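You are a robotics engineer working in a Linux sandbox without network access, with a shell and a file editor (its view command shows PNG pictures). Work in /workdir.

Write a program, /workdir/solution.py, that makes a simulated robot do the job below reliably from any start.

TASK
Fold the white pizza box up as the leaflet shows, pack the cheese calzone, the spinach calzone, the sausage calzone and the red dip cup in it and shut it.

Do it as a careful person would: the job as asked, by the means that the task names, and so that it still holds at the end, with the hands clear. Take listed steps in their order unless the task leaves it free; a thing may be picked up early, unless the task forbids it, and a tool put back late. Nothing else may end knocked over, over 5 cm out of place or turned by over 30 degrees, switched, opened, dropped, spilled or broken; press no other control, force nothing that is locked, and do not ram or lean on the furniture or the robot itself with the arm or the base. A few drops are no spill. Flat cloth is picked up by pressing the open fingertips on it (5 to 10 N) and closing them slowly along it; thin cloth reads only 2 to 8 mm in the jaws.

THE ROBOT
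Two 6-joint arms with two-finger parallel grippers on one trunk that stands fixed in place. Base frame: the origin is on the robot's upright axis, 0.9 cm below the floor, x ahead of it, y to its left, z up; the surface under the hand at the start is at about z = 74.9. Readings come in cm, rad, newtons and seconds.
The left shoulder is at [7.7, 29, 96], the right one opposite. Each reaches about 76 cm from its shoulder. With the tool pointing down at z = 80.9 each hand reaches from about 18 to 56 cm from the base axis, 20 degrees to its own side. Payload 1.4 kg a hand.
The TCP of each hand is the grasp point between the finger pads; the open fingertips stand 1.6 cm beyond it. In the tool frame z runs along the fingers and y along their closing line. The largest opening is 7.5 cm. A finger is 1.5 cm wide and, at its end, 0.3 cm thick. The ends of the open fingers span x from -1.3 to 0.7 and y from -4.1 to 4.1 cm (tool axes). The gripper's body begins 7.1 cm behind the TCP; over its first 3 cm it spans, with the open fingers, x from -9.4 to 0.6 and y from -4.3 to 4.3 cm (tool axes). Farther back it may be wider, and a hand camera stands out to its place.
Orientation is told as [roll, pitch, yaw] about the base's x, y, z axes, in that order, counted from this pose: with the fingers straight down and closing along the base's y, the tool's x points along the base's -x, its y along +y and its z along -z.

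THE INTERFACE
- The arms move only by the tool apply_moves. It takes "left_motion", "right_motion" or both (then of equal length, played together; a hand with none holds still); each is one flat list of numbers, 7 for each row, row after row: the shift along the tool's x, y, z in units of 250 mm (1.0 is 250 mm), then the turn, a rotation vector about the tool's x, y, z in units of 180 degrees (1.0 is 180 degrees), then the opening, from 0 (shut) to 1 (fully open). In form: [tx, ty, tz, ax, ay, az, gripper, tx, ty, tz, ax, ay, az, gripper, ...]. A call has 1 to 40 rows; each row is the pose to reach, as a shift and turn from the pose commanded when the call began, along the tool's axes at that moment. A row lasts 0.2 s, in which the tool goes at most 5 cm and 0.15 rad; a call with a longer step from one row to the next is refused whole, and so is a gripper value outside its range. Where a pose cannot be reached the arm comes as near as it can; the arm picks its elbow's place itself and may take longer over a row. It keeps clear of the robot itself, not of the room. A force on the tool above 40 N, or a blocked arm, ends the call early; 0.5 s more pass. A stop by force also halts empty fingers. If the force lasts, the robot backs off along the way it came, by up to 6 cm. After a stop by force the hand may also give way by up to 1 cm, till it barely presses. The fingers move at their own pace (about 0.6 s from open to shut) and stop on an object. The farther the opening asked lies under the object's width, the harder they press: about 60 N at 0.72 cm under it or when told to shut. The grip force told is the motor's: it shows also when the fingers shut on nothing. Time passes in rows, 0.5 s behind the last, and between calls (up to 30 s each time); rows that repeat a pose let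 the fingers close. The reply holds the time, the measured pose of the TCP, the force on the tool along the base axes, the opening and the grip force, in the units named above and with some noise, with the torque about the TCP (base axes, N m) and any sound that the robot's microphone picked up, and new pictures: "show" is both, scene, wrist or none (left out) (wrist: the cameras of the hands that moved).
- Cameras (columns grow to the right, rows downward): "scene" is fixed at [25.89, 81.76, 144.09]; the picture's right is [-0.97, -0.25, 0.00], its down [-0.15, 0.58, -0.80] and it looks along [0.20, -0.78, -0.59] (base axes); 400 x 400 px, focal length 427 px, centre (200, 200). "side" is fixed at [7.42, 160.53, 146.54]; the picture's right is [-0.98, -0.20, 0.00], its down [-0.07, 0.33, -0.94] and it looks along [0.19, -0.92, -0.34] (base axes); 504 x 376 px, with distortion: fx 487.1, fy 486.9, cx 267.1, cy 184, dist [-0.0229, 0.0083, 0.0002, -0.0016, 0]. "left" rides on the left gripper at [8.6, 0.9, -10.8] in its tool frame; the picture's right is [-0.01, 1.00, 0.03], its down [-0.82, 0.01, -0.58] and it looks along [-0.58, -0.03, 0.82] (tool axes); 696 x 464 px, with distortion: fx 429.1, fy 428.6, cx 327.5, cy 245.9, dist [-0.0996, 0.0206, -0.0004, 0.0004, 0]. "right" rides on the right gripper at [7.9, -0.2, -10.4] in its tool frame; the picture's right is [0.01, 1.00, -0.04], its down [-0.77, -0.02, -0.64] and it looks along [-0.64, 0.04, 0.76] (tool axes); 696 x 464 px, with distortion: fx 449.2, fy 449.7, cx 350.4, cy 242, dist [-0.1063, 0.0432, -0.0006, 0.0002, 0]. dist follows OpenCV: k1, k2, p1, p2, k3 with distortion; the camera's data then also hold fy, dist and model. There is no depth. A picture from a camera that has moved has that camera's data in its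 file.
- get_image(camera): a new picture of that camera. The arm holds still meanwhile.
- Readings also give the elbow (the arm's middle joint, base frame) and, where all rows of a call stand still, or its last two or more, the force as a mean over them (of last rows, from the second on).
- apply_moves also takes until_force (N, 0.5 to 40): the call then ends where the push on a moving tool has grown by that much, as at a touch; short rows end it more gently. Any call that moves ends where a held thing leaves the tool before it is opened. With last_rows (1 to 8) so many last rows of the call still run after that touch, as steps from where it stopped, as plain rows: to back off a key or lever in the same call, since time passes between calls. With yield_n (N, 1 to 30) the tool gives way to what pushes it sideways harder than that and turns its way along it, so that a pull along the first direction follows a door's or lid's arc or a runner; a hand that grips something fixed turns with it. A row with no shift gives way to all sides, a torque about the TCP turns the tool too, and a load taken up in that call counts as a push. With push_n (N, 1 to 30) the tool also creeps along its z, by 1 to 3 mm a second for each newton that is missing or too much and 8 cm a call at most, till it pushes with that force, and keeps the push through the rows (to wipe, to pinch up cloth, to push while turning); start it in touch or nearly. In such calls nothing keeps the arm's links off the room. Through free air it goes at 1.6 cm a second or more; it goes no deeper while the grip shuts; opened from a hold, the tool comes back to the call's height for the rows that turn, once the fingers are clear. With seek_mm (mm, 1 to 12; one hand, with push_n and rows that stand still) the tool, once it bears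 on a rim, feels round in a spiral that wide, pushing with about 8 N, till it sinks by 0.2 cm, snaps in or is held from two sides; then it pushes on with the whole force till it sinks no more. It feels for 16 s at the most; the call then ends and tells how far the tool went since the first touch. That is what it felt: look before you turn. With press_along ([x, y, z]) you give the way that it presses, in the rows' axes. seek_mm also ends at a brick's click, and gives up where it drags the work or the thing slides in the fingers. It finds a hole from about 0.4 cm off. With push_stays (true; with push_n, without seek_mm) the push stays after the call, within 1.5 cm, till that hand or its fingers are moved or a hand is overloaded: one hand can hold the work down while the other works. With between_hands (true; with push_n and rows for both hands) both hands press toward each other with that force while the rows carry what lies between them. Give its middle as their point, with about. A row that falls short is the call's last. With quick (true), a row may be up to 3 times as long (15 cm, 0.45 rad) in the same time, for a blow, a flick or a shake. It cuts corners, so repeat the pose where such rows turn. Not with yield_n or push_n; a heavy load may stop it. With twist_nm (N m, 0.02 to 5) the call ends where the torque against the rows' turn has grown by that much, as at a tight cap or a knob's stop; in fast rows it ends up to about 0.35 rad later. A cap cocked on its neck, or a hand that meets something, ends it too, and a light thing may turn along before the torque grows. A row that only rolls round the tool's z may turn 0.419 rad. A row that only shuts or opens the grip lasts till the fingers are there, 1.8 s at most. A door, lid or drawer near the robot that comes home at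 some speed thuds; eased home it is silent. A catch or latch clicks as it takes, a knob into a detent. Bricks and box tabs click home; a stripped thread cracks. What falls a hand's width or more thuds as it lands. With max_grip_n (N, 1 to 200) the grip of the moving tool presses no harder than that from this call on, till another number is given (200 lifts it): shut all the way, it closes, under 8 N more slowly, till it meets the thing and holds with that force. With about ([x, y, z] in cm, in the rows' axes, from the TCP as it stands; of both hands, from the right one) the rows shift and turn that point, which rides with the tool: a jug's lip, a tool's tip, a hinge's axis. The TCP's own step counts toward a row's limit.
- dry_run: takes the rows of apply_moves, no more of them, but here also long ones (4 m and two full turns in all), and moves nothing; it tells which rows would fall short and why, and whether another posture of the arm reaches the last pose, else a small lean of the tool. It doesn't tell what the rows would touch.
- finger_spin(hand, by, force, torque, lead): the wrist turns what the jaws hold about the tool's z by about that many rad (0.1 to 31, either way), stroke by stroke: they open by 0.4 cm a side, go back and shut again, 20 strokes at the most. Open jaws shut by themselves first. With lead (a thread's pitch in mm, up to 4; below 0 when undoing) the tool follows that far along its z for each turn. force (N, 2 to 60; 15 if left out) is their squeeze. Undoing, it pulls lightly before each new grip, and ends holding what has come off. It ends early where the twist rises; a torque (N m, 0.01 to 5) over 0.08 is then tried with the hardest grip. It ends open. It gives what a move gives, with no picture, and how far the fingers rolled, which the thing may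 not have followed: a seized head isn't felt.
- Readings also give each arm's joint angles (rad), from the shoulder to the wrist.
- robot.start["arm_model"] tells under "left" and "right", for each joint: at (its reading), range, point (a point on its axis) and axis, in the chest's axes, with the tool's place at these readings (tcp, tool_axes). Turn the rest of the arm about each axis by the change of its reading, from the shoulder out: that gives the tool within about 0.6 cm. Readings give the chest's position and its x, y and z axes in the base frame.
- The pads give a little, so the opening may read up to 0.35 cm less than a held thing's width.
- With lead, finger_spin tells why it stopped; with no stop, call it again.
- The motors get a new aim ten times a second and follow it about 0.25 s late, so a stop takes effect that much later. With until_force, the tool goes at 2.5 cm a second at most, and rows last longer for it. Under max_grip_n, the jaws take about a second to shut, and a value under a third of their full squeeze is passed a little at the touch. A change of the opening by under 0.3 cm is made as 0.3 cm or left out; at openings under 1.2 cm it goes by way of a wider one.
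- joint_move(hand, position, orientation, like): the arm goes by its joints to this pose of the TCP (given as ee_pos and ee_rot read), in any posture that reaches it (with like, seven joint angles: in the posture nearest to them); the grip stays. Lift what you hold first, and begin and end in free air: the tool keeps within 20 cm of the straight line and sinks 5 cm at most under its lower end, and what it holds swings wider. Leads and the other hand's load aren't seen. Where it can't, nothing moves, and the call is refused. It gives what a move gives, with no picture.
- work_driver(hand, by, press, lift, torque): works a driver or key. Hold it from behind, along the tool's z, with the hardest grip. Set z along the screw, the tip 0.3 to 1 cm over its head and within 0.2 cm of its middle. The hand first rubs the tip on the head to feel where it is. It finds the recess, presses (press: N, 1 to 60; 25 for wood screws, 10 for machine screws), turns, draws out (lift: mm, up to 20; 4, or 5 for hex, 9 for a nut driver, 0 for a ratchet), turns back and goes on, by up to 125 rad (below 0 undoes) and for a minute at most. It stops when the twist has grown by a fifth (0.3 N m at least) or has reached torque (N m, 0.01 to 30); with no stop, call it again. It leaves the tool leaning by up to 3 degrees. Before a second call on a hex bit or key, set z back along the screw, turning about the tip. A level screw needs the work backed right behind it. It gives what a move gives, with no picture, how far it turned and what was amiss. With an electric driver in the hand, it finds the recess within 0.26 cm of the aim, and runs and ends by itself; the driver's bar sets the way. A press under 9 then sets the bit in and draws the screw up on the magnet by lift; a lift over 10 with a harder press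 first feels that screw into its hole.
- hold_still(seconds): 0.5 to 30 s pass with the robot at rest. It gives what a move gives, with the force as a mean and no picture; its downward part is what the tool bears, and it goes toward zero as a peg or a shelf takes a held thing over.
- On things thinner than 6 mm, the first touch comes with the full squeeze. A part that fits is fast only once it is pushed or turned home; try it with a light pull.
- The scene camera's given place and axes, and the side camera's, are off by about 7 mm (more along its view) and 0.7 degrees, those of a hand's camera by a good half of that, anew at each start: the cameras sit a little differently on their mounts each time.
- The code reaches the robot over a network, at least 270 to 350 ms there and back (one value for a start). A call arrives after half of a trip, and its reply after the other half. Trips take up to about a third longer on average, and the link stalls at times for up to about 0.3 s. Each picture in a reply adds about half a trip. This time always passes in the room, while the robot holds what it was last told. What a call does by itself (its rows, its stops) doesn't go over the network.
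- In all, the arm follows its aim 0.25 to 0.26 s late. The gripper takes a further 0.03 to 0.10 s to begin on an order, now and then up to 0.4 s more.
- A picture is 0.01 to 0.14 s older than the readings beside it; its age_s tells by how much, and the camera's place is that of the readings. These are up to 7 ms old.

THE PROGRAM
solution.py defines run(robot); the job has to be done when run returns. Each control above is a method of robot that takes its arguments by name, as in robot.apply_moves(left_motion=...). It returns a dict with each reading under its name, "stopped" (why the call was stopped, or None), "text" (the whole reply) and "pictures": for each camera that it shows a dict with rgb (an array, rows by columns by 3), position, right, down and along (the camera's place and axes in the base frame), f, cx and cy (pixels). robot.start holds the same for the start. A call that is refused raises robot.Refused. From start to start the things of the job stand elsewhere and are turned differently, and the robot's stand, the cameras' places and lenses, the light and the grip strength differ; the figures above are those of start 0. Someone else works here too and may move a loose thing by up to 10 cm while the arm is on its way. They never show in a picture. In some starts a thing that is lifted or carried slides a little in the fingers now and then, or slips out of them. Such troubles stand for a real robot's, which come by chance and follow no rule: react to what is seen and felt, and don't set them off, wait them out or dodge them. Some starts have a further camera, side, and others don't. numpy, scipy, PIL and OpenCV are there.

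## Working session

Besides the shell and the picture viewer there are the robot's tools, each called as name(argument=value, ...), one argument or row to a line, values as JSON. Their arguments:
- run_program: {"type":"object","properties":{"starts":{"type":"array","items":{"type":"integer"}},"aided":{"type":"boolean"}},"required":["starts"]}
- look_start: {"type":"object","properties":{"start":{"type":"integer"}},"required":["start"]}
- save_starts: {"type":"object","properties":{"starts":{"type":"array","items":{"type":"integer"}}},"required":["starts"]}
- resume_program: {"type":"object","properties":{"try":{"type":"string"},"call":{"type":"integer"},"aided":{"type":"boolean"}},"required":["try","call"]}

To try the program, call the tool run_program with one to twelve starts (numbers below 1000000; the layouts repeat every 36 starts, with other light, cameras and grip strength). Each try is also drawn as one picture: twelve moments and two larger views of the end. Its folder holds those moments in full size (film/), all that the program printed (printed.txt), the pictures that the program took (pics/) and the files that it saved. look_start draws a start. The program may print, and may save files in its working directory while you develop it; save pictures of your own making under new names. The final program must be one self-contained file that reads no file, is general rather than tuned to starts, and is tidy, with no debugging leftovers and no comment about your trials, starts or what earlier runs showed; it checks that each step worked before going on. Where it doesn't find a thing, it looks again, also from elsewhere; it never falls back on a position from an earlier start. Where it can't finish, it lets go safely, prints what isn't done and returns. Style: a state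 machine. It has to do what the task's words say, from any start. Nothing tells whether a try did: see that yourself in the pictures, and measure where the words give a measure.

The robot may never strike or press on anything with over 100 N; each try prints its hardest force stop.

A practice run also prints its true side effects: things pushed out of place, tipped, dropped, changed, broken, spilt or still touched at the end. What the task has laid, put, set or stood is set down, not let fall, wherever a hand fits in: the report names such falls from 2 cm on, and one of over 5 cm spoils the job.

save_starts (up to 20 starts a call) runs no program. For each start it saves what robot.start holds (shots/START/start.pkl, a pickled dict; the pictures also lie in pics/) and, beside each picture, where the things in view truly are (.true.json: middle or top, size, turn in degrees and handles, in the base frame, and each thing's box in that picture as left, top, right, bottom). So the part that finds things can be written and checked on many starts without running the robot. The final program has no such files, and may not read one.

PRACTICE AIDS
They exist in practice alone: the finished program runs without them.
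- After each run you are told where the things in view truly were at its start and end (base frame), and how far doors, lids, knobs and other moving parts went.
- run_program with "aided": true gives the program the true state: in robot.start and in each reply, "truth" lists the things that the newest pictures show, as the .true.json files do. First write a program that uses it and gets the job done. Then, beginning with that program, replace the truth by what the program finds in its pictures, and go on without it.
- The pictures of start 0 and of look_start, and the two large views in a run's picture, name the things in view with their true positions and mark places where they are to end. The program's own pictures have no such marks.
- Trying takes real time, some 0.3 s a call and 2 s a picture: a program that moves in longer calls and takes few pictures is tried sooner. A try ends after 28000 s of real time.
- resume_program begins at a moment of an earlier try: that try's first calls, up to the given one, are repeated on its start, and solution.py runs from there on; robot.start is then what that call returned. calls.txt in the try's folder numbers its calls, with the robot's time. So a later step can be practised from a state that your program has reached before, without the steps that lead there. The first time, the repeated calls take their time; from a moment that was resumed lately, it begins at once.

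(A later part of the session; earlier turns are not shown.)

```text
truly, at the end (base frame, cm): white pizza box middle [42.5, 13.9, 74.0], turned 179.0 degrees; cheese calzone middle [45.0, 18.9, 75.1], turned 177.0 degrees; white pizza box inside top [42.5, 13.7, 74.1], turned 179.0 degrees; spinach calzone middle [39.0, 7.9, 75.1], turned -1.0 degrees; sausage calzone middle [37.2, 16.7, 75.1], turned 91.0 degrees; red dip cup middle [47.5, 8.1, 75.4], turned -77.0 degrees; white pizza box right front ear middle [35.5, 24.4, 76.6], turned to 89.6 degrees (shut 90.0, open 0.0); white pizza box wall top middle [42.7, 24.2, 79.3], turned to 81.9 degrees (shut 90.0, open 0.0); white pizza box front wall middle [42.8, 24.5, 76.6], turned to 89.5 degrees (shut 90.0, open 0.0); white pizza box inner wall middle [42.7, 23.8, 76.8], turned to 97.2 degrees (shut 90.0, open 0.0); white pizza box lid flap middle [42.7, 23.5, 76.4], turned to 88.2 degrees (shut 90.0, open 0.0); white pizza box right side middle [32.3, 14.1, 76.6], turned to 89.5 degrees (shut 90.0, open 0.0); white pizza box left front ear middle [50.0, 24.0, 76.6], turned to 89.6 degrees (shut 90.0, open 0.0); white pizza box right lid wing middle [32.8, 13.9, 76.8], turned to 89.0 degrees (shut 90.0, open 0.0); white pizza box lid middle [42.5, 13.3, 78.9], turned to 92.0 degrees (shut 90.0, open 0.0); white pizza box left lid wing middle [51.9, 13.4, 76.8], turned to 96.6 degrees (shut 90.0, open 0.0)
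truly, parts that move: white pizza box right back ear turns from 90 (shut) to 0 (open) degrees: 0 at the start, -21.1 to 171 on the way, 89.6 at the end; white pizza box right lid wing turns from 90 (shut) to 0 (open) degrees: 0 at the start, 0 to 172 on the way, 89 at the end; white pizza box right front ear turns from 90 (shut) to 0 (open) degrees: -0 at the start, -21.1 to 153.6 on the way, 89.6 at the end; white pizza box right side turns from 90 (shut) to 0 (open) degrees: 0 at the start, 0 to 143.9 on the way, 89.5 at the end; white pizza box wall top turns from 90 (shut) to 0 (open) degrees: -0 at the start, -0 to 82.3 on the way, 81.9 at the end; white pizza box front wall turns from 90 (shut) to 0 (open) degrees: -0 at the start, -10.6 to 91.5 on the way, 89.5 at the end; white pizza box inner wall turns from 90 (shut) to 0 (open) degrees: 0 at the start, -0.1 to 122.6 on the way, 97.2 at the end; white pizza box back wall turns from 90 (shut) to 0 (open) degrees: -0 at the start, -0.3 to 90.5 on the way, 89.8 at the end
[762] END CHECK faults 3 cpu 290 MB 423

start 459: the program ran to its end; ended at 1248 s after 391 calls; force stops 1, the hardest at 40 N; side effects: none; picture: runs/106_start459/film.png
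truly, at the start (base frame, cm): white pizza box middle [46.2, 2.9, 74.7], turned 33.0 degrees; cheese calzone middle [74.2, 37.8, 75.6], turned -131.0 degrees; white pizza box inside top [46.1, 3.1, 74.8], turned 33.0 degrees; spinach calzone middle [55.2, -37.7, 75.6], turned -88.0 degrees; sausage calzone middle [44.4, 44.4, 75.6], turned 161.0 degrees; red dip cup middle [37.9, -24.6, 75.8], turned 19.0 degrees; white pizza box lid middle [32.0, 24.9, 74.7], turned to 0.0 degrees (shut 90.0, open 0.0); white pizza box left side middle [35.5, -4.0, 74.7], turned to 0.0 degrees (shut 90.0, open 0.0); white pizza box back wall middle [39.0, 14.1, 74.7], turned to -0.0 degrees (shut 90.0, open 0.0); white pizza box left lid wing middle [21.9, 18.7, 74.7], turned to 0.0 degrees (shut 90.0, open 0.0); white pizza box left front ear middle [42.7, -15.2, 74.7], turned to 0.0 degrees (shut 90.0, open 0.0); white pizza box right lid wing middle [41.7, 31.6, 74.7], turned to 0.0 degrees (shut 90.0, open 0.0); white pizza box left back ear middle [28.3, 7.1, 74.7], turned to 0.0 degrees (shut 90.0, open 0.0); white pizza box lid flap middle [25.3, 35.2, 74.7], turned to 0.0 degrees (shut 90.0, open 0.0); white pizza box right back ear middle [49.7, 21.0, 74.7], turned to 0.0 degrees (shut 90.0, open 0.0); white pizza box front wall middle [53.5, -8.3, 74.7], turned to -0.0 degrees (shut 90.0, open 0.0)
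truly, at the end (base frame, cm): white pizza box middle [40.9, -9.1, 74.7], turned 3.0 degrees; cheese calzone middle [74.2, 37.8, 75.6], turned -131.0 degrees; white pizza box inside top [40.8, -9.0, 74.8], turned 3.0 degrees; spinach calzone middle [55.2, -37.7, 75.6], turned -88.0 degrees; sausage calzone middle [44.4, 44.4, 75.6], turned 161.0 degrees; red dip cup middle [39.2, -45.0, 75.8], turned 19.0 degrees; white pizza box lid flap middle [38.9, 29.3, 74.7], turned to 0.1 degrees (shut 90.0, open 0.0); white pizza box inner wall middle [41.8, -28.3, 75.2], turned to 11.5 degrees (shut 90.0, open 0.0); white pizza box left front ear middle [34.1, -20.3, 77.4], turned to 80.3 degrees (shut 90.0, open 0.0); white pizza box wall top middle [41.7, -25.4, 74.7], turned to -1.0 degrees (shut 90.0, open 0.0); white pizza box front wall middle [41.5, -22.5, 74.7], turned to 0.1 degrees (shut 90.0, open 0.0); white pizza box left lid wing middle [27.7, 16.7, 74.7], turned to 0.0 degrees (shut 90.0, open 0.0); white pizza box lid middle [39.5, 17.0, 74.7], turned to 0.0 degrees (shut 90.0, open 0.0); white pizza box right front ear middle [48.9, -19.5, 77.6], turned to 81.6 degrees (shut 90.0, open 0.0); white pizza box left side middle [30.6, -9.7, 77.4], turned to 88.0 degrees (shut 90.0, open 0.0); white pizza box right lid wing middle [51.3, 17.9, 74.7], turned to 0.3 degrees (shut 90.0, open 0.0)
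truly, parts that move: white pizza box lid turns from 90 (shut) to 0 (open) degrees: 0 at the start, -0.1 to 0.1 on the way, 0 at the end; white pizza box left side turns from 90 (shut) to 0 (open) degrees: 0 at the start, 0 to 158.2 on the way, 88 at the end; white pizza box back wall turns from 90 (shut) to 0 (open) degrees: -0 at the start, -0.5 to 0.7 on the way, -0 at the end; white pizza box left lid wing turns from 90 (shut) to 0 (open) degrees: 0 at the start, 0 to 0 on the way, 0 at the end; white pizza box left front ear turns from 90 (shut) to 0 (open) degrees: 0 at the start, -69.2 to 152.8 on the way, 80.3 at the end; white pizza box right lid wing turns from 90 (shut) to 0 (open) degrees: 0 at the start, 0 to 0.3 on the way, 0.3 at the end; white pizza box left back ear turns from 90 (shut) to 0 (open) degrees: 0 at the start, -69.1 to 172 on the way, 91.1 at the end; white pizza box lid flap turns from 90 (shut) to 0 (open) degrees: 0 at the start, 0 to 0.1 on the way, 0.1 at the end
[391] END EARS faults 9 cpu 146 MB 587

start 460: the program ran to its end; ended at 2232 s after 692 calls; force stops 0; side effects: none; picture: runs/106_start460/film.png
truly, at the start (base frame, cm): white pizza box middle [38.6, 10.2, 74.8], turned -160.0 degrees; cheese calzone middle [65.9, -23.8, 75.7], turned 93.0 degrees; white pizza box inside top [38.7, 10.0, 75.0], turned -160.0 degrees; spinach calzone middle [35.0, 40.5, 75.7], turned 86.0 degrees; sausage calzone middle [21.6, 43.5, 75.7], turned 126.0 degrees; red dip cup middle [39.1, -40.0, 76.0], turned 82.0 degrees; white pizza box wall top middle [33.1, 25.5, 74.8], turned to -0.0 degrees (shut 90.0, open 0.0); white pizza box inner wall middle [32.2, 28.3, 74.8], turned to 0.0 degrees (shut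 90.0, open 0.0); white pizza box front wall middle [34.2, 22.7, 74.8], turned to -0.0 degrees (shut 90.0, open 0.0); white pizza box right front ear middle [22.1, 18.3, 74.8], turned to -0.0 degrees (shut 90.0, open 0.0); white pizza box left front ear middle [46.2, 27.0, 74.8], turned to -0.0 degrees (shut 90.0, open 0.0); white pizza box right side middle [26.6, 5.9, 74.8], turned to 0.0 degrees (shut 90.0, open 0.0); white pizza box left side middle [50.7, 14.5, 74.8], turned to 0.0 degrees (shut 90.0, open 0.0); white pizza box right lid wing middle [36.5, -18.7, 74.8], turned to 0.0 degrees (shut 90.0, open 0.0); white pizza box lid flap middle [51.6, -26.0, 74.8], turned to 0.0 degrees (shut 90.0, open 0.0); white pizza box back wall middle [43.1, -2.4, 74.8], turned to -0.0 degrees (shut 90.0, open 0.0)
truly, at the end (base frame, cm): white pizza box middle [38.8, 13.7, 74.8], turned -178.0 degrees; cheese calzone middle [41.5, 19.2, 76.0], turned 5.0 degrees; white pizza box inside top [38.8, 13.5, 75.0], turned -178.0 degrees; spinach calzone middle [33.5, 16.7, 76.0], turned -89.0 degrees; sausage calzone middle [44.5, 10.8, 76.0], turned -87.0 degrees; red dip cup middle [33.2, 7.6, 76.3], turned -125.0 degrees; white pizza box wall top middle [38.4, 24.0, 80.2], turned to 81.4 degrees (shut 90.0, open 0.0); white pizza box front wall middle [38.4, 24.4, 77.5], turned to 89.5 degrees (shut 90.0, open 0.0); white pizza box inner wall middle [38.4, 23.7, 77.6], turned to 97.7 degrees (shut 90.0, open 0.0); white pizza box lid flap middle [38.4, 23.3, 77.3], turned to 87.1 degrees (shut 90.0, open 0.0); white pizza box left front ear middle [45.6, 24.3, 77.5], turned to 89.6 degrees (shut 90.0, open 0.0); white pizza box right side middle [28.6, 13.3, 77.5],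 turned to 89.6 degrees (shut 90.0, open 0.0); white pizza box right lid wing middle [29.1, 13.0, 77.7], turned to 89.9 degrees (shut 90.0, open 0.0); white pizza box lid middle [38.8, 13.1, 79.8], turned to 93.0 degrees (shut 90.0, open 0.0); white pizza box left lid wing middle [48.2, 13.8, 77.7], turned to 98.3 degrees (shut 90.0, open 0.0); white pizza box left side middle [49.0, 14.1, 77.5], turned to 89.6 degrees (shut 90.0, open 0.0)
truly, parts that move: white pizza box wall top turns from 90 (shut) to 0 (open) degrees: -0 at the start, -0.4 to 82 on the way, 81.4 at the end; white pizza box inner wall turns from 90 (shut) to 0 (open) degrees: 0 at the start, -0.2 to 123.5 on the way, 97.7 at the end; white pizza box front wall turns from 90 (shut) to 0 (open) degrees: -0 at the start, -6.5 to 91.5 on the way, 89.5 at the end; white pizza box right front ear turns from 90 (shut) to 0 (open) degrees: -0 at the start, -16.1 to 149.5 on the way, 89.6 at the end; white pizza box left front ear turns from 90 (shut) to 0 (open) degrees: -0 at the start, -8.6 to 159 on the way, 89.6 at the end; white pizza box right side turns from 90 (shut) to 0 (open) degrees: 0 at the start, 0 to 142.1 on the way, 89.6 at the end; white pizza box left side turns from 90 (shut) to 0 (open) degrees: 0 at the start, 0 to 138.8 on the way, 89.6 at the end; white pizza box right lid wing turns from 90 (shut) to 0 (open) degrees: 0 at the start, 0 to 172 on the way, 89.9 at the end
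[692] END CHECK faults 0 cpu 269 MB 475

start 461: the program ran to its end; ended at 1955 s after 622 calls; force stops 0; side effects: none; picture: runs/106_start461/film.png
truly, at the start (base frame, cm): white pizza box middle [45.3, 1.0, 74.0], turned 174.0 degrees; cheese calzone middle [46.8, 27.3, 74.9], turned -25.0 degrees; white pizza box inside top [45.3, 0.8, 74.1], turned 174.0 degrees; spinach calzone middle [67.3, 27.2, 74.9], turned -26.0 degrees; sausage calzone middle [58.1, -41.2, 74.9], turned 1.0 degrees; red dip cup middle [43.9, -43.1, 75.1], turned 96.0 degrees; white pizza box right back ear middle [31.2, -10.8, 74.0], turned to 0.0 degrees (shut 90.0, open 0.0); white pizza box back wall middle [43.9, -12.3, 74.0], turned to -0.0 degrees (shut 90.0, open 0.0); white pizza box right lid wing middle [30.7, -24.1, 74.0], turned to 0.0 degrees (shut 90.0, open 0.0); white pizza box lid middle [42.5, -25.0, 74.0], turned to 0.0 degrees (shut 90.0, open 0.0); white pizza box right side middle [32.6, 2.3, 74.0], turned to 0.0 degrees (shut 90.0, open 0.0); white pizza box left back ear middle [56.6, -13.6, 74.0], turned to 0.0 degrees (shut 90.0, open 0.0); white pizza box left lid wing middle [54.2, -26.7, 74.0], turned to 0.0 degrees (shut 90.0, open 0.0); white pizza box lid flap middle [41.2, -37.3, 74.0], turned to 0.0 degrees (shut 90.0, open 0.0); white pizza box left side middle [58.1, -0.4, 74.0], turned to 0.0 degrees (shut 90.0, open 0.0); white pizza box right front ear middle [34.0, 15.5, 74.0], turned to -0.0 degrees (shut 90.0, open 0.0)
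truly, at the end (base frame, cm): white pizza box middle [45.6, 14.7, 74.0], turned 177.0 degrees; cheese calzone middle [42.2, 8.9, 75.2], turned -4.0 degrees; white pizza box inside top [45.6, 14.6, 74.1], turned 177.0 degrees; spinach calzone middle [40.8, 18.8, 75.2], turned -94.0 degrees; sausage calzone middle [50.5, 10.5, 75.2], turned 87.0 degrees; red dip cup middle [51.0, 19.0, 75.4], turned -121.0 degrees; white pizza box right front ear middle [39.0, 25.5, 76.7], turned to 89.6 degrees (shut 90.0, open 0.0); white pizza box wall top middle [46.2, 25.1, 79.4], turned to 80.6 degrees (shut 90.0, open 0.0); white pizza box front wall middle [46.2, 25.4, 76.7], turned to 89.5 degrees (shut 90.0, open 0.0); white pizza box inner wall middle [46.2, 24.7, 76.8], turned to 98.5 degrees (shut 90.0, open 0.0); white pizza box lid flap middle [46.1, 24.3, 76.4], turned to 85.7 degrees (shut 90.0, open 0.0); white pizza box right side middle [35.5, 15.3, 76.7], turned to 89.6 degrees (shut 90.0, open 0.0); white pizza box right lid wing middle [35.9, 14.8, 76.8], turned to 89.4 degrees (shut 90.0, open 0.0); white pizza box left front ear middle [53.4, 24.7, 76.7], turned to 89.6 degrees (shut 90.0, open 0.0); white pizza box lid middle [45.6, 14.0, 79.0], turned to 94.1 degrees (shut 90.0, open 0.0); white pizza box right back ear middle [37.9, 4.8, 76.7], turned to 89.9 degrees (shut 90.0, open 0.0)
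truly, parts that move: white pizza box right back ear turns from 90 (shut) to 0 (open) degrees: 0 at the start, -23.1 to 172 on the way, 89.9 at the end; white pizza box back wall turns from 90 (shut) to 0 (open) degrees: -0 at the start, -0.6 to 90.5 on the way, 87.7 at the end; white pizza box right lid wing turns from 90 (shut) to 0 (open) degrees: 0 at the start, 0 to 162.4 on the way, 89.4 at the end; white pizza box lid turns from 90 (shut) to 0 (open) degrees: 0 at the start, -3.7 to 94.1 on the way, 94.1 at the end; white pizza box right side turns from 90 (shut) to 0 (open) degrees: 0 at the start, 0 to 144.7 on the way, 89.6 at the end; white pizza box left back ear turns from 90 (shut) to 0 (open) degrees: 0 at the start, -22.8 to 172 on the way, 89.7 at the end; white pizza box left lid wing turns from 90 (shut) to 0 (open) degrees: 0 at the start, 0 to 172 on the way, 92.6 at the end; white pizza box lid flap turns from 90 (shut) to 0 (open) degrees: 0 at the start, 0 to 132.6 on the way, 85.7 at the end
[622] END CHECK faults 0 cpu 251 MB 420

start 462: the program ran to its end; ended at 2216 s after 780 calls; force stops 0; side effects: none; picture: runs/106_start462/film.png
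truly, at the start (base frame, cm): white pizza box middle [47.2, 19.0, 74.2], turned 160.0 degrees; cheese calzone middle [47.0, 53.4, 75.1], turned -11.0 degrees; white pizza box inside top [47.2, 18.9, 74.3], turned 160.0 degrees; spinach calzone middle [74.5, 46.1, 75.1], turned 108.0 degrees; sausage calzone middle [50.1, -34.3, 75.1], turned 84.0 degrees; red dip cup middle [57.4, -11.9, 75.3], turned 47.0 degrees; white pizza box right side middle [35.1, 23.4, 74.2], turned to 0.0 degrees (shut 90.0, open 0.0); white pizza box right back ear middle [30.7, 10.9, 74.2], turned to 0.0 degrees (shut 90.0, open 0.0); white pizza box right front ear middle [39.6, 35.8, 74.2], turned to 0.0 degrees (shut 90.0, open 0.0); white pizza box back wall middle [42.7, 6.5, 74.2], turned to -0.0 degrees (shut 90.0, open 0.0); white pizza box front wall middle [51.7, 31.6, 74.2], turned to -0.0 degrees (shut 90.0, open 0.0); white pizza box wall top middle [52.7, 34.4, 74.2], turned to -0.0 degrees (shut 90.0, open 0.0); white pizza box lid flap middle [34.3, -17.2, 74.2], turned to 0.0 degrees (shut 90.0, open 0.0); white pizza box right lid wing middle [27.2, -1.9, 74.2], turned to 0.0 degrees (shut 90.0, open 0.0); white pizza box inner wall middle [53.7, 37.2, 74.2], turned to -0.0 degrees (shut 90.0, open 0.0); white pizza box left side middle [59.3, 14.7, 74.2], turned to 0.0 degrees (shut 90.0, open 0.0)
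truly, at the end (base frame, cm): white pizza box middle [52.8, 21.3, 74.2], turned 169.0 degrees; cheese calzone middle [48.4, 25.5, 75.4], turned -100.0 degrees; white pizza box inside top [52.8, 21.1, 74.3], turned 169.0 degrees; spinach calzone middle [74.5, 46.1, 75.1], turned 108.0 degrees; sausage calzone middle [48.2, -33.1, 75.1], turned -120.0 degrees; red dip cup middle [58.8, 25.1, 75.6], turned -156.0 degrees; white pizza box right front ear middle [47.6, 32.8, 76.9], turned to 89.7 degrees (shut 90.0, open 0.0); white pizza box right side middle [42.8, 23.2, 76.8], turned to 88.7 degrees (shut 90.0, open 0.0); white pizza box wall top middle [54.8, 31.4, 79.5], turned to 80.6 degrees (shut 90.0, open 0.0); white pizza box front wall middle [54.8, 31.8, 76.8], turned to 89.5 degrees (shut 90.0, open 0.0); white pizza box inner wall middle [54.7, 31.1, 77.0], turned to 98.6 degrees (shut 90.0, open 0.0); white pizza box lid flap middle [45.7, -15.0, 76.3], turned to 70.5 degrees (shut 90.0, open 0.0); white pizza box right back ear middle [43.7, 12.6, 76.9], turned to 91.0 degrees (shut 90.0, open 0.0); white pizza box left front ear middle [61.9, 30.0, 76.9], turned to 89.6 degrees (shut 90.0, open 0.0)
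truly, parts that move: white pizza box right side turns from 90 (shut) to 0 (open) degrees: 0 at the start, 0 to 141.4 on the way, 88.7 at the end; white pizza box right back ear turns from 90 (shut) to 0 (open) degrees: 0 at the start, -14 to 172 on the way, 91 at the end; white pizza box right front ear turns from 90 (shut) to 0 (open) degrees: 0 at the start, -14.1 to 152.7 on the way, 89.7 at the end; white pizza box back wall turns from 90 (shut) to 0 (open) degrees: -0 at the start, -0.5 to 0.4 on the way, -0 at the end; white pizza box front wall turns from 90 (shut) to 0 (open) degrees: -0 at the start, -0.1 to 91.6 on the way, 89.5 at the end; white pizza box wall top turns from 90 (shut) to 0 (open) degrees: -0 at the start, -0.4 to 81.3 on the way, 80.6 at the end; white pizza box lid flap turns from 90 (shut) to 0 (open) degrees: 0 at the start, 0 to 124.6 on the way, 70.5 at the end; white pizza box right lid wing turns from 90 (shut) to 0 (open) degrees: 0 at the start, 0 to 165.4 on the way, 94.8 at the end
Not done: pack the food, look the packed box over, shut the lid, check the shut box. Last trouble: right arm: stopped in row 3 (right hand): the held thing left the tool; the commanded pose is now the measured one.
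[780] END PACK faults 1 cpu 195 MB 649

start 463: the program ran to its end; ended at 2732 s after 880 calls; force stops 0; side effects: none; picture: runs/106_start463/film.png
truly, at the start (base frame, cm): white pizza box middle [43.9, -0.5, 74.9], turned 177.0 degrees; cheese calzone middle [25.8, 35.8, 75.8], turned -81.0 degrees; white pizza box inside top [43.8, -0.7, 75.0], turned 177.0 degrees; spinach calzone middle [65.2, -23.2, 75.8], turned 101.0 degrees; sausage calzone middle [50.8, 43.4, 75.8], turned -128.0 degrees; red dip cup middle [62.9, -49.6, 76.0], turned -151.0 degrees; white pizza box lid flap middle [42.2, -39.0, 74.9], turned to 0.0 degrees (shut 90.0, open 0.0); white pizza box right front ear middle [31.6, 13.3, 74.9], turned to -0.0 degrees (shut 90.0, open 0.0); white pizza box right lid wing middle [30.9, -26.5, 74.9], turned to 0.0 degrees (shut 90.0, open 0.0); white pizza box wall top middle [44.6, 15.8, 74.9], turned to -0.0 degrees (shut 90.0, open 0.0); white pizza box inner wall middle [44.7, 18.7, 74.9], turned to 0.0 degrees (shut 90.0, open 0.0); white pizza box front wall middle [44.4, 12.8, 74.9], turned to -0.0 degrees (shut 90.0, open 0.0); white pizza box right side middle [31.1, 0.0, 74.9], turned to 0.0 degrees (shut 90.0, open 0.0); white pizza box lid middle [42.7, -26.6, 74.9], turned to 0.0 degrees (shut 90.0, open 0.0); white pizza box right back ear middle [30.5, -13.2, 74.9], turned to 0.0 degrees (shut 90.0, open 0.0); white pizza box left front ear middle [57.2, 12.2, 74.9], turned to -0.0 degrees (shut 90.0, open 0.0)
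truly, at the end (base frame, cm): white pizza box middle [43.9, 14.5, 74.9], turned 178.0 degrees; cheese calzone middle [38.8, 17.5, 76.1], turned 91.0 degrees; white pizza box inside top [43.9, 14.4, 75.0], turned 178.0 degrees; spinach calzone middle [40.3, 8.7, 76.1], turned 178.0 degrees; sausage calzone middle [47.0, 19.7, 76.1], turned 178.0 degrees; red dip cup middle [49.0, 8.6, 76.3], turned -97.0 degrees; white pizza box right front ear middle [37.0, 25.1, 77.6], turned to 89.6 degrees (shut 90.0, open 0.0); white pizza box wall top middle [44.2, 24.9, 80.2], turned to 80.8 degrees (shut 90.0, open 0.0); white pizza box front wall middle [44.3, 25.2, 77.6], turned to 89.5 degrees (shut 90.0, open 0.0); white pizza box inner wall middle [44.2, 24.5, 77.7], turned to 98.3 degrees (shut 90.0, open 0.0); white pizza box lid flap middle [44.2, 24.1, 77.3], turned to 88.2 degrees (shut 90.0, open 0.0); white pizza box right side middle [33.7, 14.9, 77.6], turned to 89.4 degrees (shut 90.0, open 0.0); white pizza box right lid wing middle [34.2, 14.7, 77.7], turned to 90.0 degrees (shut 90.0, open 0.0); white pizza box left front ear middle [51.5, 24.6, 77.6], turned to 89.6 degrees (shut 90.0, open 0.0); white pizza box lid middle [43.9, 14.0, 79.9], turned to 92.0 degrees (shut 90.0, open 0.0); white pizza box left lid wing middle [53.2, 14.0, 77.8], turned to 98.9 degrees (shut 90.0, open 0.0)
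truly, parts that move: white pizza box lid flap turns from 90 (shut) to 0 (open) degrees: 0 at the start, 0 to 124.9 on the way, 88.2 at the end; white pizza box right front ear turns from 90 (shut) to 0 (open) degrees: -0 at the start, -20.7 to 149.4 on the way, 89.6 at the end; white pizza box right lid wing turns from 90 (shut) to 0 (open) degrees: 0 at the start, 0 to 163.2 on the way, 90 at the end; white pizza box wall top turns from 90 (shut) to 0 (open) degrees: -0 at the start, -0.4 to 81.5 on the way, 80.8 at the end; white pizza box inner wall turns from 90 (shut) to 0 (open) degrees: 0 at the start, 0 to 123.8 on the way, 98.3 at the end; white pizza box front wall turns from 90 (shut) to 0 (open) degrees: -0 at the start, -12.5 to 91 on the way, 89.5 at the end; white pizza box right side turns from 90 (shut) to 0 (open) degrees: 0 at the start, 0 to 143.8 on the way, 89.4 at the end; white pizza box lid turns from 90 (shut) to 0 (open) degrees: 0 at the start, -3.6 to 92 on the way, 92 at the end
[880] END CHECK faults 2 cpu 323 MB 477

start 464: the program ran to its end; ended at 2195 s after 675 calls; force stops 0; side effects: none; picture: runs/106_start464/film.png
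truly, at the start (base frame, cm): white pizza box middle [42.4, -8.6, 73.4], turned -173.0 degrees; cheese calzone middle [74.1, 15.5, 74.3], turned -101.0 degrees; white pizza box inside top [42.4, -8.8, 73.5], turned -173.0 degrees; spinach calzone middle [43.1, -61.0, 74.3], turned 81.0 degrees; sausage calzone middle [43.6, 25.1, 74.3], turned -7.0 degrees; red dip cup middle [26.1, -40.1, 74.5], turned -7.0 degrees; white pizza box right front ear middle [28.0, 3.0, 73.4], turned to -0.0 degrees (shut 90.0, open 0.0); white pizza box front wall middle [40.7, 4.6, 73.4], turned to -0.0 degrees (shut 90.0, open 0.0); white pizza box wall top middle [40.4, 7.6, 73.4], turned to -0.0 degrees (shut 90.0, open 0.0); white pizza box right side middle [29.6, -10.1, 73.4], turned to 0.0 degrees (shut 90.0, open 0.0); white pizza box inner wall middle [40.0, 10.5, 73.4], turned to 0.0 degrees (shut 90.0, open 0.0); white pizza box right back ear middle [31.3, -23.3, 73.4], turned to 0.0 degrees (shut 90.0, open 0.0); white pizza box back wall middle [44.0, -21.8, 73.4], turned to -0.0 degrees (shut 90.0, open 0.0); white pizza box right lid wing middle [33.8, -36.3, 73.4], turned to 0.0 degrees (shut 90.0, open 0.0); white pizza box lid middle [45.5, -34.5, 73.4], turned to 0.0 degrees (shut 90.0, open 0.0); white pizza box left front ear middle [53.5, 6.1, 73.4], turned to -0.0 degrees (shut 90.0, open 0.0)
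truly, at the end (base frame, cm): white pizza box middle [43.7, 14.9, 73.4], turned 179.0 degrees; cheese calzone middle [49.0, 11.6, 74.6], turned -90.0 degrees; white pizza box inside top [43.7, 14.7, 73.5], turned 179.0 degrees; spinach calzone middle [38.3, 18.0, 74.6], turned -92.0 degrees; sausage calzone middle [40.5, 9.8, 74.6], turned -2.0 degrees; red dip cup middle [49.1, 20.3, 74.8], turned -68.0 degrees; white pizza box right front ear middle [36.6, 25.3, 76.1], turned to 89.6 degrees (shut 90.0, open 0.0); white pizza box wall top middle [43.8, 25.2, 78.7], turned to 81.6 degrees (shut 90.0, open 0.0); white pizza box front wall middle [43.8, 25.6, 76.0], turned to 89.5 degrees (shut 90.0, open 0.0); white pizza box inner wall middle [43.8, 24.9, 76.2], turned to 97.5 degrees (shut 90.0, open 0.0); white pizza box lid flap middle [43.8, 24.5, 75.8], turned to 87.3 degrees (shut 90.0, open 0.0); white pizza box right side middle [33.5, 15.0, 76.0], turned to 89.5 degrees (shut 90.0, open 0.0); white pizza box right lid wing middle [34.0, 14.7, 76.2], turned to 89.7 degrees (shut 90.0, open 0.0); white pizza box left front ear middle [51.1, 25.1, 76.1], turned to 89.6 degrees (shut 90.0, open 0.0); white pizza box lid middle [43.7, 14.3, 78.3], turned to 92.7 degrees (shut 90.0, open 0.0); white pizza box left lid wing middle [53.3, 14.5, 76.2], turned to 92.7 degrees (shut 90.0, open 0.0)
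truly, parts that move: white pizza box right front ear turns from 90 (shut) to 0 (open) degrees: -0 at the start, -19.8 to 145.6 on the way, 89.6 at the end; white pizza box front wall turns from 90 (shut) to 0 (open) degrees: -0 at the start, -6.4 to 91.6 on the way, 89.5 at the end; white pizza box wall top turns from 90 (shut) to 0 (open) degrees: -0 at the start, -0.5 to 82 on the way, 81.6 at the end; white pizza box right side turns from 90 (shut) to 0 (open) degrees: 0 at the start, 0 to 143.6 on the way, 89.5 at the end; white pizza box inner wall turns from 90 (shut) to 0 (open) degrees: 0 at the start, 0 to 124.9 on the way, 97.5 at the end; white pizza box right back ear turns from 90 (shut) to 0 (open) degrees: 0 at the start, -19.7 to 171.5 on the way, 90 at the end; white pizza box back wall turns from 90 (shut) to 0 (open) degrees: -0 at the start, -0.4 to 90.5 on the way, 89.1 at the end; white pizza box right lid wing turns from 90 (shut) to 0 (open) degrees: 0 at the start, 0 to 166 on the way, 89.7 at the end
[675] END CHECK faults 1 cpu 242 MB 478
```

```bash
cd /workdir; head -1 runs/106_start459/notes.txt; tail -32 runs/106_start459/notes.txt | cut -c1-190; echo; grep -v hover runs/106_start462/notes.txt | tail -26 | cut -c1-150
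```

```text
limits [(-1, -1), (-1, -1), (-1, -1)]
[259] 244 Pinch inner r(20,-1,-2.5,36)  v-0.22 ^15 inner=12(15) rim=-1(-3) | 40.1 -15.5 356 e0.1,-0.1,0
[267] 259 Move s- r(0,1,0,1)  v1.00 ^87 s-=87(88) be-=91(91) | 40.5 -9.1 3 e0.4,-0.0,0
[288] 267 Ear fe- r(15,0,270) l(6,26,0,0,0) v0.71 sw153/8 ^153 fe-=80(78) s-=88(89) | 40.6 -8.9 3 e0.3,-0.2,0
[290] 288 Pinch inner r(40,-1,2.5,36)  v-0.46 ^12 inner=12(15) rim=-1(-5) | 40.6 -8.9 3 e0.3,-0.2,0
[290] FAULT EARS right arm: stopped in row 6 (right hand): the force on the tool passed its limit at 40 N (the readings are fro
[303]   MISREAD front=0(90) rim=-1(86) inner=12(94) fe+=82(90) fe-=80(90)
[303] RECOVER [40.5 -9.  74.6] 3 ([40.9, -9.1, 74.7], 3.0) inland 10.9 ca[ 55. -38.] ca[44. 45.] ca[74. 38.] cu[ 39. -45.] front=0(90) rim=-1(86) inner=12(94) fe+=82(90) fe-=80(90)
[303] FAULT EARS the inner is out of reach
[314]   MISREAD front=0(90) rim=-1(86) inner=12(94) fe+=82(90) fe-=80(90)
[314] RECOVER [40.5 -8.9 74.6] 3 ([40.9, -9.1, 74.7], 3.0) inland 10.9 ca[ 55. -38.] ca[44. 45.] ca[74. 38.] cu[ 39. -45.] front=0(90) rim=-1(86) inner=12(94) fe+=82(90) fe-=80(90)
[314] FAULT EARS the inner is out of reach
[325]   MISREAD front=0(90) rim=-1(86) inner=12(94) fe+=82(90) fe-=80(90)
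[325] RECOVER [40.5 -8.9 74.6] 2 ([40.9, -9.1, 74.7], 3.0) inland 10.9 ca[ 55. -38.] ca[44. 45.] ca[74. 38.] cu[ 39. -45.] front=0(90) rim=-1(86) inner=12(94) fe+=82(90) fe-=80(90)
[325] FAULT EARS the inner is out of reach
[336]   MISREAD front=0(90) rim=-1(86) inner=12(94) fe+=82(90) fe-=80(90)
[336] RECOVER [40.5 -8.9 74.6] 2 ([40.9, -9.1, 74.7], 3.0) inland 10.9 ca[ 55. -38.] ca[44. 45.] ca[74. 38.] cu[ 39. -45.] front=0(90) rim=-1(86) inner=12(94) fe+=82(90) fe-=80(90)
[336] FAULT EARS the inner is out of reach
[347]   MISREAD front=0(90) rim=-1(86) inner=12(94) fe+=82(90) fe-=80(90)
[347] RECOVER [40.5 -8.8 74.7] 2 ([40.9, -9.1, 74.7], 3.0) inland 10.9 ca[ 55. -38.] ca[44. 45.] ca[74. 38.] cu[ 39. -45.] front=0(90) rim=-1(86) inner=12(94) fe+=82(90) fe-=80(90)
[347] FAULT EARS the inner is out of reach
[358]   MISREAD front=0(90) rim=-1(86) inner=12(94) fe+=82(90) fe-=80(90)
[358] RECOVER [40.5 -8.8 74.7] 2 ([40.9, -9.1, 74.7], 3.0) inland 10.9 ca[ 55. -38.] ca[44. 45.] ca[74. 38.] cu[ 39. -45.] front=0(90) rim=-1(86) inner=12(94) fe+=82(90) fe-=80(90)
[358] FAULT EARS the inner is out of reach
[369]   MISREAD front=0(90) rim=-1(86) inner=12(94) fe+=82(90) fe-=80(90)
[369] RECOVER [40.4 -8.8 74.7] 2 ([40.9, -9.1, 74.7], 3.0) inland 10.9 ca[ 55. -38.] ca[44. 45.] ca[74. 38.] cu[ 39. -45.] front=0(90) rim=-1(86) inner=12(94) fe+=82(90) fe-=80(90)
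[369] FAULT EARS the inner is out of reach
[380]   MISREAD front=0(90) rim=-1(86) inner=12(94) fe+=82(90) fe-=80(90)
[380] RECOVER [40.5 -8.9 74.7] 2 ([40.9, -9.1, 74.7], 3.0) inland 10.9 ca[ 55. -38.] ca[44. 45.] ca[74. 38.] cu[ 39. -45.] front=0(90) rim=-1(86) inner=12(94) fe+=82(90) fe-=80(90)
[380] FAULT EARS the inner is out of reach
[391]   MISREAD front=0(90) rim=-1(86) inner=12(94) fe+=82(90) fe-=80(90)
[391] RECOVER [40.5 -8.8 74.7] 2 ([40.9, -9.1, 74.7], 3.0) inland 10.9 ca[ 55. -38.] ca[44. 45.] ca[74. 38.] cu[ 39. -45.] front=0(90) rim=-1(86) inner=12(94) fe+=82(90) fe-=80(90)
[391] END EARS faults 9 cpu 146 MB 587

[399] 375 Sweep w+ l(20,-1,-3,-20) r(0,34,30,90,225) v0.45 m-0.0 sw80/6 sw166/3 ^165 w+=95(95) | 53.1 21.0 169 e-0.4,-0.1,-0
[413] 399 Pinch flap r(20,-1,0,36)  v0.65 ^42 flap=18(19) | 53.1 21.4 169 e-0.3,-0.2,0
[436] 413 Sweep flap r(0,-1,0,-20) l(0,18,15,0,225) v0.92 m0.1 sw84/5 sw119/2 ^125 flap=70(71) | 53.3 21.4 169 e-0.5,-0.2,0
[453] 436 Carry calzone [47. 54.] l(0,0,-10,0,0,2) v0.69 to [ 5.4 -2.6]90 w4.79 d[-0.1 -0.  -0.2] seen [ 5.3 -2.7] 0.8 true [ 5.1 -3.3  1.2] 0
[468] 453 Carry calzone [ 50. -34.] r(180,0,-15,0,0,15) v0.64 to [ 0. 25.]90 w4.73 d[0.2 0.  0.2] seen [ 0.  24.8] 0.2 true [-0.  25.4  1.2] 0
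[484] 468 Carry calzone [48. -3.] r(180,0,-15,0,0,0) v0.88 to [-5.6 54.4]-19 w4.82 d[ 0.2 -0.  -0.2] seen [-4.5 54.2] 0.5 true [-4.7 54.2  0.9] 0
[502] 484 Carry cup [ 51. -48.] r(0,0,-15,0,0,21) v0.64 to [ 0. 25.]-90 w5.45 d[ 0.1 -0.   0.1] seen [-0.2 24.7] 0.2 true [-0.  24.8  1.4] 0
[523] 502 Carry cup [48. -3.] l(340,0,-25,0,0,8) v0.89 to [-5.4 -5.1]-120 w5.36 d[-0.   0.   0.1] seen [-5.4 -5.1] 0.3 true [-5.2 -4.9  1.4] 0
[541] 523 Carry calzone [ 47. -33.] r(180,0,-15,0,0,15) v0.19 to [ 0. 25.]90 w4.72 d[-0.2 -0.   0.2] seen [-0.1 24.5] 0.3 true [-0.2 25.1  1.2] 0
[558] 541 Carry calzone [48. -3.] r(180,0,-20,0,0,2) v-0.31 to [ 0. 21.]60 w4.9 d[-0.  0.  0.] seen [ 0.4 21.7] 0.3 true [ 0.2 21.9  1.2] 0
[573] 558 Carry calzone [48.  0.] r(180,0,-20,0,0,1) v0.84 to [-6.7 60.3]71 w4.81 d[ 0.3 -0.  -0.2] seen [-6.4 60.3] 0.4 true [-6.5 60.7  0.9] 0
[585] 573 Carry calzone [ 48. -39.] r(180,0,0,0,0,0) v1.00 to [-6.8 60.2]-19 w4.91 d[ 0.  -0.   0.1] seen [-6.3 60.5] 0.2 true [-7.1 60.3  0.9] 0
[585] FAULT PACK right arm: stopped in row 3 (right hand): the held thing left the tool; the commanded pose is now the measured
[599] RECOVER [53.5 21.2 74.2] 168 ([52.8, 21.3, 74.2], 169.0) inland 21.2 ca[75. 46.] ca[48. 25.] ca[ 48. -40.] cu[60. 25.]
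[613] 599 Carry calzone [ 48. -40.] r(180,0,-15,0,0,15) v0.64 to [ 0. 25.]90 w4.73 d[-0.  -0.   0.1] seen [-0.1 24.9] 0.4 true [-0.3 25.4  1.2] 0
[630] 613 Carry calzone [48. -3.] r(180,0,-25,0,0,3) v0.15 to [ 0. 21.]90 w4.81 d[ 0.  -0.  -0.1] seen [ 0.2 21.4] 0.3 true [-0.  21.7  1.2] 0
[644] 630 Carry calzone [49.  0.] r(180,0,-20,0,0,1) v0.85 to [-5.9 54.1]72 w4.82 d[ 0.1 -0.  -0.2] seen [-5.9 54.2] 0.4 true [-5.6 54.7  0.9] 0
[661] 644 Carry calzone [ 48. -33.] r(180,0,-15,0,0,15) v-0.26 to [ 0. 25.]90 w4.91 d[ 0.1 -0.   0.1] seen [ 0.3 24.4] 0.2 true [ 0.4 24.8  1.2] 0
[681] 661 Carry calzone [48. -3.] r(180,0,-15,0,0,1) v0.88 to [-5.9 54.1]72 w4.81 d[-0.1 -0.   0.2] seen [-5.9 54.8] 0.5 true [-5.6 55.1  0.9] 0
[696] 681 Carry calzone [ 48. -34.] r(180,0,0,0,0,0) v1.00 to [-5.9 54.1]-48 w4.91 d[-0.   0.   0.1] seen [-6.1 54.3] 0.2 true [-6.1 54.3  0.9] 0
[712] 696 Carry calzone [ 48. -33.] r(180,0,0,0,0,2) v1.00 to [-5.9 54.1]42 w4.81 d[-0.1 -0.   0.1] seen [-6.  53.8] 0.2 true [-6.  54.4  0.9] 0
[727] 712 Carry calzone [ 48. -33.] r(180,0,0,0,0,1) v1.00 to [-5.9 54.1]-18 w4.9 d[-0.1  0.   0.2] seen [-5.8 54.2] 0.2 true [-5.7 54.2  0.9] 0
[742] 727 Carry calzone [ 48. -33.] r(180,0,0,0,0,1) v1.00 to [-5.9 54.1]72 w4.91 d[-0.1 -0.   0.1] seen [-6.  54.1] 0.2 true [-5.8 54.5  0.9] 0
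[756] 742 Carry calzone [ 48. -33.] r(180,0,0,0,0,1) v1.00 to [-5.9 54.1]-48 w4.9 d[-0.1 -0.   0.1] seen [-6.2 54.3] 0.2 true [-6.1 54.3  0.9] 0
[773] 756 Carry calzone [ 48. -33.] r(180,0,0,0,0,2) v1.00 to [-5.9 54.1]72 w4.81 d[-0.  -0.   0.1] seen [-6.  53.9] 0.2 true [-5.9 54.3  0.9] 0
[780] END PACK faults 1 cpu 195 MB 649
```

```bash
cd /workdir && sed -n 2,22p runs/106_start459/notes.txt | cut -c1-150; sed -n 62,111p dev/box.py; sed -n 1,150p dev/folds.py
```

```text
[18] SURVEY [46.2  3.2 74.6] 33 ([46.2, 2.9, 74.7], 33.0) inland 16.8 ca[44. 45.] ca[ 55. -39.] ca[74. 37.] cu[ 38. -24.] [ 0.5 -0.  -0.6] [-0.2  0.2 
[33] 18 Pinch s- l(10,-1,-3,46)  v0.85 ^46 s-=20(19) be-=0(0) | 46.7 3.6 32 e0.0,-0.3,-0
[69] 33 Sweep s- r(0,-1,-3,-20) l(6,8,15,45,315) v0.75 m-0.1 sw77/8 sw144/13 ^158 s-=93(92) be-=-36(-33) | 46.7 3.5 32 e0.1,-0.3,-0
[73]   hover cup  shown 1.00 off 0.14 score 0.64
[85] 69 Carry cup [ 38. -24.] r(0,0,0,0,0,0) v0.96 to [-32.4 -36.9]-32 w5.46 d[0.2 0.  0.2] seen [-32.5 -37.1] 0.2 true [-32.  -36.8   1.1] 0
[95] 85 Move s- l(-10,-1,0,1)  v0.95 ^93 s-=86(87) be-=-36(-36) | 38.7 -11.3 5 e0.4,-0.2,0
[110] 95 Pinch s+ r(0,1,-6,46)  v0.90 ^19 s+=19(19) be+=0(0) | 36.7 -11.3 1 e0.2,-0.1,-0
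[141] 110 Sweep s+ r(30,-1,0,-10) l(0,8,30,135,45) v0.50 m0.1 sw78/6 sw146/9 ^143 s+=84(85) be+=-6(-6) | 37.2 -11.9 1 e0.2,-0.1,0
[154] 141 Pinch inner r(0,-1,-2.5,46)  v0.96 ^39 inner=15(20) rim=-0(3) | 37.3 -11.6 360 e0.2,0.1,0
[174] 154 Ear fe+ r(0,0,270) l(-6,26,15,45,45) v0.92 sw148/8 ^15 fe+=4(0) s+=84(84) | 35.5 -11.6 356 e0.2,-0.2,1
[194] 174 Ear fe+ r(15,270,270) l(0,26,0,0,45) v0.87 sw158/7 ^156 fe+=82(82) s+=76(77) | 35.5 -11.7 357 e0.2,-0.1,0
[214] 194 Ear be+ l(30,135,315) r(0,-8,30,225,90) v0.77 sw175/8 ^172 be+=92(92) s+=68(67) | 35.9 -11.2 357 e0.2,-0.4,-0
[223] 214 Move s+ r(-10,-1,0,1)  v0.95 ^86 s+=85(87) be+=92(93) | 40.2 -15.0 356 e0.1,-0.1,0
[244]   MISREAD front=0(-8)
[244] 223 Ear be- r(15,0,90) l(6,26,42,90,0) v0.57 sw173/8 ^172 be-=91(91) s-=84(85) | 40.0 -15.1 355 e0.3,-0.0,1
[259] 244 Pinch inner r(20,-1,-2.5,36)  v-0.22 ^15 inner=12(15) rim=-1(-3) | 40.1 -15.5 356 e0.1,-0.1,0
[267] 259 Move s- r(0,1,0,1)  v1.00 ^87 s-=87(88) be-=91(91) | 40.5 -9.1 3 e0.4,-0.0,0
[288] 267 Ear fe- r(15,0,270) l(6,26,0,0,0) v0.71 sw153/8 ^153 fe-=80(78) s-=88(89) | 40.6 -8.9 3 e0.3,-0.2,0
[290] 288 Pinch inner r(40,-1,2.5,36)  v-0.46 ^12 inner=12(15) rim=-1(-5) | 40.6 -8.9 3 e0.3,-0.2,0
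[290] FAULT EARS right arm: stopped in row 6 (right hand): the force on the tool passed its limit at 40 N (the readings are fro
[303]   MISREAD front=0(90) rim=-1(86) inner=12(94) fe+=82(90) fe-=80(90)
    for a, b in zip(outline, np.roll(outline, -1, 0)):
        length = np.linalg.norm(b - a)
        if length > 2 * inset:
            t = (b - a) / length
            for s in np.linspace(inset, length - inset, max(1, int(length / step))):
                P.append(a + t * s)
                N.append((t[1], -t[0]))
    return np.array(P), np.array(N)


def crease(name, angles={}):
    """Frame on a panel's crease, in the box frame: x runs on from the parent panel, y along the crease."""
    parent, point, axis, _ = PANELS[name]
    return unfold(angles)[parent] @ frame(np.array([cross(Z, axis), -axis, Z]).T, point)


def family(name):
    """The panel and all that hang on it."""
    out = [name]
    for n, (parent, *_) in PANELS.items():
        if parent in out:
            out.append(n)
    return out


def guesses(name):
    """The angles at which a crease may be found, with those of the creases that move along with it."""
    if name in family("front"):
        return [LATCHED] + [{"front": front, "rim": 0.25 * bend, "inner": 0.75 * bend}
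                            for front in range(0, 60, 14) for bend in (0, 12, 30, 50, 70, 90, 110)]
    if name in SHUT:
        return [SHUT] + [{"back": back, "lid": lid} for back in (0, 6, *range(16, 90, 12))
                         for lid in range(0, min(3 * back + 1, 90), 11)]
    return [{name: angle} for angle in range(-63 * ("ear" in name), 116, 7)]


def bent(degrees):
    """The turn of a panel about its crease, in the crease's frame."""
    return frame(rot((0, -degrees * DEG, 0)))


def depth_of(name):
    """How far a panel reaches from its crease."""
    _, point, axis, outline = PANELS[name]
    return ((outline - point[:2]) @ cross(Z, axis)[:2]).max()


def box_blocks(B, angles):
    return {n: (B @ T, np.r_[PANELS[n][3].min(0), -CARD / 2], np.r_[PANELS[n][3].max(0), CARD / 2])
            for n, T in unfold(angles).items()}
def touch_down(arm, T, spot):
    """Lowers a fingertip until it rests lightly on what lies under it at the pose T."""
    arm.line(above(T, -0.6), step=0.8)
    arm.bear(-4 * Z, spot, 2)
    arm.accept()


class Pinch(Step):
    """Lifts a flat panel: one finger holds its parent down by the crease, the other takes the edge, the hand rolls."""

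    LEAN, PRESS, DRAW, SQUEEZE = 3.3, 24, 6.5, 18

    def __init__(self, cell, name):
        super().__init__(cell, name)
        self.depth, self.middle = depth_of(name) - CARD * (name == "inner"), middle(name)
        self.inside = 6.95 - self.depth
        places = (0, -2.5, 2.5) if name == "inner" else (0, -3, 3, -6, 6) if "side" in name else (0, -4, 4)

        def poses(*key):
            return ([self.pose(key, 7.5, -self.inside, -self.LEAN, z)[0] for z in (7, CARD / 2)]
                    + [self.pose(key, self.depth, 0, roll)[0] for roll in (key[3] / 2, key[3])])

        def mark(x):
            return lambda fore, flip, u, roll: apply(self.C, (x, u + self.middle, 0))

        self.ways = Ways(itertools.product(range(-40, 41, 10), (1, -1), places, (46, 36)),
                         lambda fore, flip, u, roll: 0.01 * abs(fore) + 0.015 * abs(u) + 0.015 * (46 - roll),
                         poses, (7.5, 7.5, 6, 6), family(name))
        self.ways.resting(mark(-1.2), lambda inland: 9 * (inland < 1))
        self.ways.resting(mark(self.depth), lambda inland: 0.35 * (np.abs(inland) < 1.6))

    def pose(self, key, width, x, roll, z=CARD / 2):
        T, spot = leaning(key[0], key[1], roll, (x, key[2] + self.middle, z), -width / 2 - 0.1)
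        return self.C @ T, spot

    def work(self, arm, key, plan):
        cell = self.cell
        self.approach(arm, plan.work.poses[0], 7.5)
        T, spot = self.pose(key, 7.5, -self.inside, -self.LEAN)
        T, (out, along) = cell.B @ T, self.H[:3, :2].T
        arm.line(above(T, 2))
        arm.settle(0.2)
        arm.line([above(T, 1), T, above(T, -0.25)], step=0.8)
        # The fingers close while they press lightly, as they would chatter under the full push.
        arm.bear(-6 * Z, spot * (1, 0.3, 1), 2)
        arm.send([arm.cmd] * 6, np.linspace(7.5, self.depth + 1.0, 7)[1:], loose=True)
        arm.bear(-self.PRESS * Z - self.DRAW / 2 * out, spot * (1, 0.3, 1))
        spot, start = self.pose(key, arm.width, 0, 0)[1], arm.pose()
        arm.jaws(0, loose=True, max_grip_n=12)
        if arm.width > self.depth - 0.8:
            rolls = np.r_[0, np.linspace(0, key[3], key[3] // 4 + 1)]
            arm.through([hinge(apply(start, spot), -along, roll * DEG) @ start for roll in rolls],
                        -self.PRESS * Z - self.DRAW * out, [spot] * len(rolls), max_grip_n=self.SQUEEZE)
        arm.jaws(min(arm.width + 0.35, 7.5), loose=True, max_grip_n=200)
        arm.accept()
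        arm.line([arm.pose()] * 2 + [above(arm.pose(), 1.2)], loose=True)
        arm.line([above(arm.pose(), 3), cell.B @ plan.work.poses[0]], width=7.5, loose=True)
        cell.ang[self.name] = 15


class Fold(Step):
    """A step in which a finger pushes a panel round its crease."""

    def swing(self, arm, start, end, pose, push, lead=20, steer=False):
        """Follows pose(angle) = (pose, fingertip, opening), each stretch from where the hand has truly got to."""
        box, grid = self.cell.box, np.arange(start, end + 8)
        track = np.array([apply(inv(self.C) @ T, spot) * (1, 0, 1) for T, spot, _ in map(pose, grid)])
        angle, extra, bias, stuck = start, 0.0, np.zeros(3), 0
        for _ in range(30):
            to, force, held = min(angle + lead, end + 4), push(angle + 5), arm.other.pose()
            poses, spots, widths = zip(*map(pose, np.linspace(angle, to, 4)[1:]))
            more = extra * unit(force)
            give = shift(*arm.GIVE * more)
            arm.through([give @ shift(*self.H[:3, :3] @ bias) @ box.B @ T for T in poses], force + more, spots, widths, hold=0)
            # Where the box slides, it takes the fingers along that hold it down.
            box.B = shift(*(apply(arm.other.pose(), TIP) - apply(held, TIP)) * (1, 1, 0)) @ box.B
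            tip = spots[-1] * (1, arm.width / max(widths[-1], 0.1), 1)
            off = track - apply(inv(give @ self.H) @ arm.pose(), tip) * (1, 0, 1)
            k = np.linalg.norm(off, axis=1).argmin()
            stuck = (stuck + 1) * (extra == 9 and grid[k] < angle + 2)
            angle, bias = grid[k], steer * np.clip(0.9 * bias + 0.5 * off[k], -0.8, 0.8)
            # The push grows while the panel lags, and drops at once when it comes free.
            extra = np.clip(extra + np.clip(2.5 * (to - angle) / lead - 0.75, -1, 1.5), 0, 9 if angle < to + 15 else 1)
            if angle >= end - 5 or stuck == 3:
                break
        return angle

    def passes(self, *angles):
        """The panel, with all that hangs on it, at these angles."""
        return Blocks([box_blocks(np.eye(4), {**self.cell.ang, self.name: a})[n] for a in angles for n in family(self.name)])

    def across(self, angle):
        """The direction in which a panel at this angle moves on."""
        return (self.H @ bent(angle))[:3, 2]


class Sweep(Fold):
    """Bends a lifted panel so far over, with the outer finger of the open hand, that it springs back to upright."""

    # The crease's torque (N cm) for each degree by which it is strained.
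    SPRING = 0.4

    def __init__(self, cell, name, top):
        super().__init__(cell, name)
        self.top, self.start, self.depth, self.middle = top, cell.ang[name], depth_of(name), middle(name)
        self.changes, self.swept = family(name), self.passes(100, 125, 150, 170)

        def poses(*key):
            return [above(self.pose(key, angle, out)[0], z) for angle, out, z in
                    ((self.start, 1.2, 6), (self.start, 1.2, 0), (90, 0, 0), (top + 5, 0, 0), (80, 3.5, 6))]

        self.ways = Ways(itertools.product(range(-40, 41, 10), (1, -1), (0, -3, 3, -6, 6), (-20, -10, -4)),
                         lambda fore, flip, u, roll: 0.005 * abs(fore) + 0.02 * abs(u) + 0.1 * (roll > -5),
                         poses, 7.5, family(name))
        self.ways.resting(lambda fore, flip, u, roll: apply(self.C, (0, u + self.middle, 0)), lambda inland: 0.15 * (inland < 2))
        self.helps = holds(18, 22, 26, 30, 34) if PANELS[name][0] == "lid" else holds(-8, -4, 0, 4, 8)

    def mismatch(self, key, places):
        return 0.04 * np.abs(apply(inv(self.C), places)[:, 1] - self.middle - key[2])

    def pose(self, key, angle, out=0.0, under=2.2):
        """The finger bears on the panel's edge with its pad or, when the panel leans away, on its face with its tip."""
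        fore, flip, u, roll = key
        if angle < 90 + roll:
            p = apply(bent(angle), (self.depth, 0, -CARD / 2))
            p = p - bent(roll)[:3, 2] * min(under, p[2])
        else:
            p = apply(bent(angle), (self.depth - under, 0, -CARD / 2 - 0.15 * np.sin((angle - 90 - roll) * DEG)))
        T, spot = leaning(fore, flip, roll, p + (out, u + self.middle, 0), 3.75)
        return self.C @ T, spot, 7.5

    def work(self, arm, key, plan):
        cell = self.cell
        self.approach(arm, plan.work.poses[0], 7.5)
        start, out = cell.ang[self.name], self.H[:3, 0]
        under = self.meet_edge(arm, key, start)
        arm.other.bear(5 * out - 20 * Z)
        if start < 70:
            self.swing(arm, start, 80, lambda a: self.pose(key, a, np.interp(a, (35, 70), (0, -0.4)), under),
                       lambda a: self.across(a) * np.interp(a - start, (0, 50), (1.5, 3)) - out * np.interp(a, (35, 70), (6.5, 0)))
        self.bend_over(arm, key, start)
        arm.accept()
        arm.line([shift(*1.5 * out + 4 * Z) @ arm.pose(), cell.B @ plan.work.poses[-1]], 1, loose=True)
        cell.ang[self.name] = 0.6 * self.top

    def meet_edge(self, arm, key, start):
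        """Brings the finger to the panel's edge, along the table if that is low; tells how far its tip is under it."""
        cell, out, height = self.cell, self.H[:3, 0], self.depth * np.sin(start * DEG)
        T, spot, _ = self.pose(key, start, 1.2, height)
        on_table = height < 2.6 and cell.inland(apply(cell.B @ T, spot)) > 1
```

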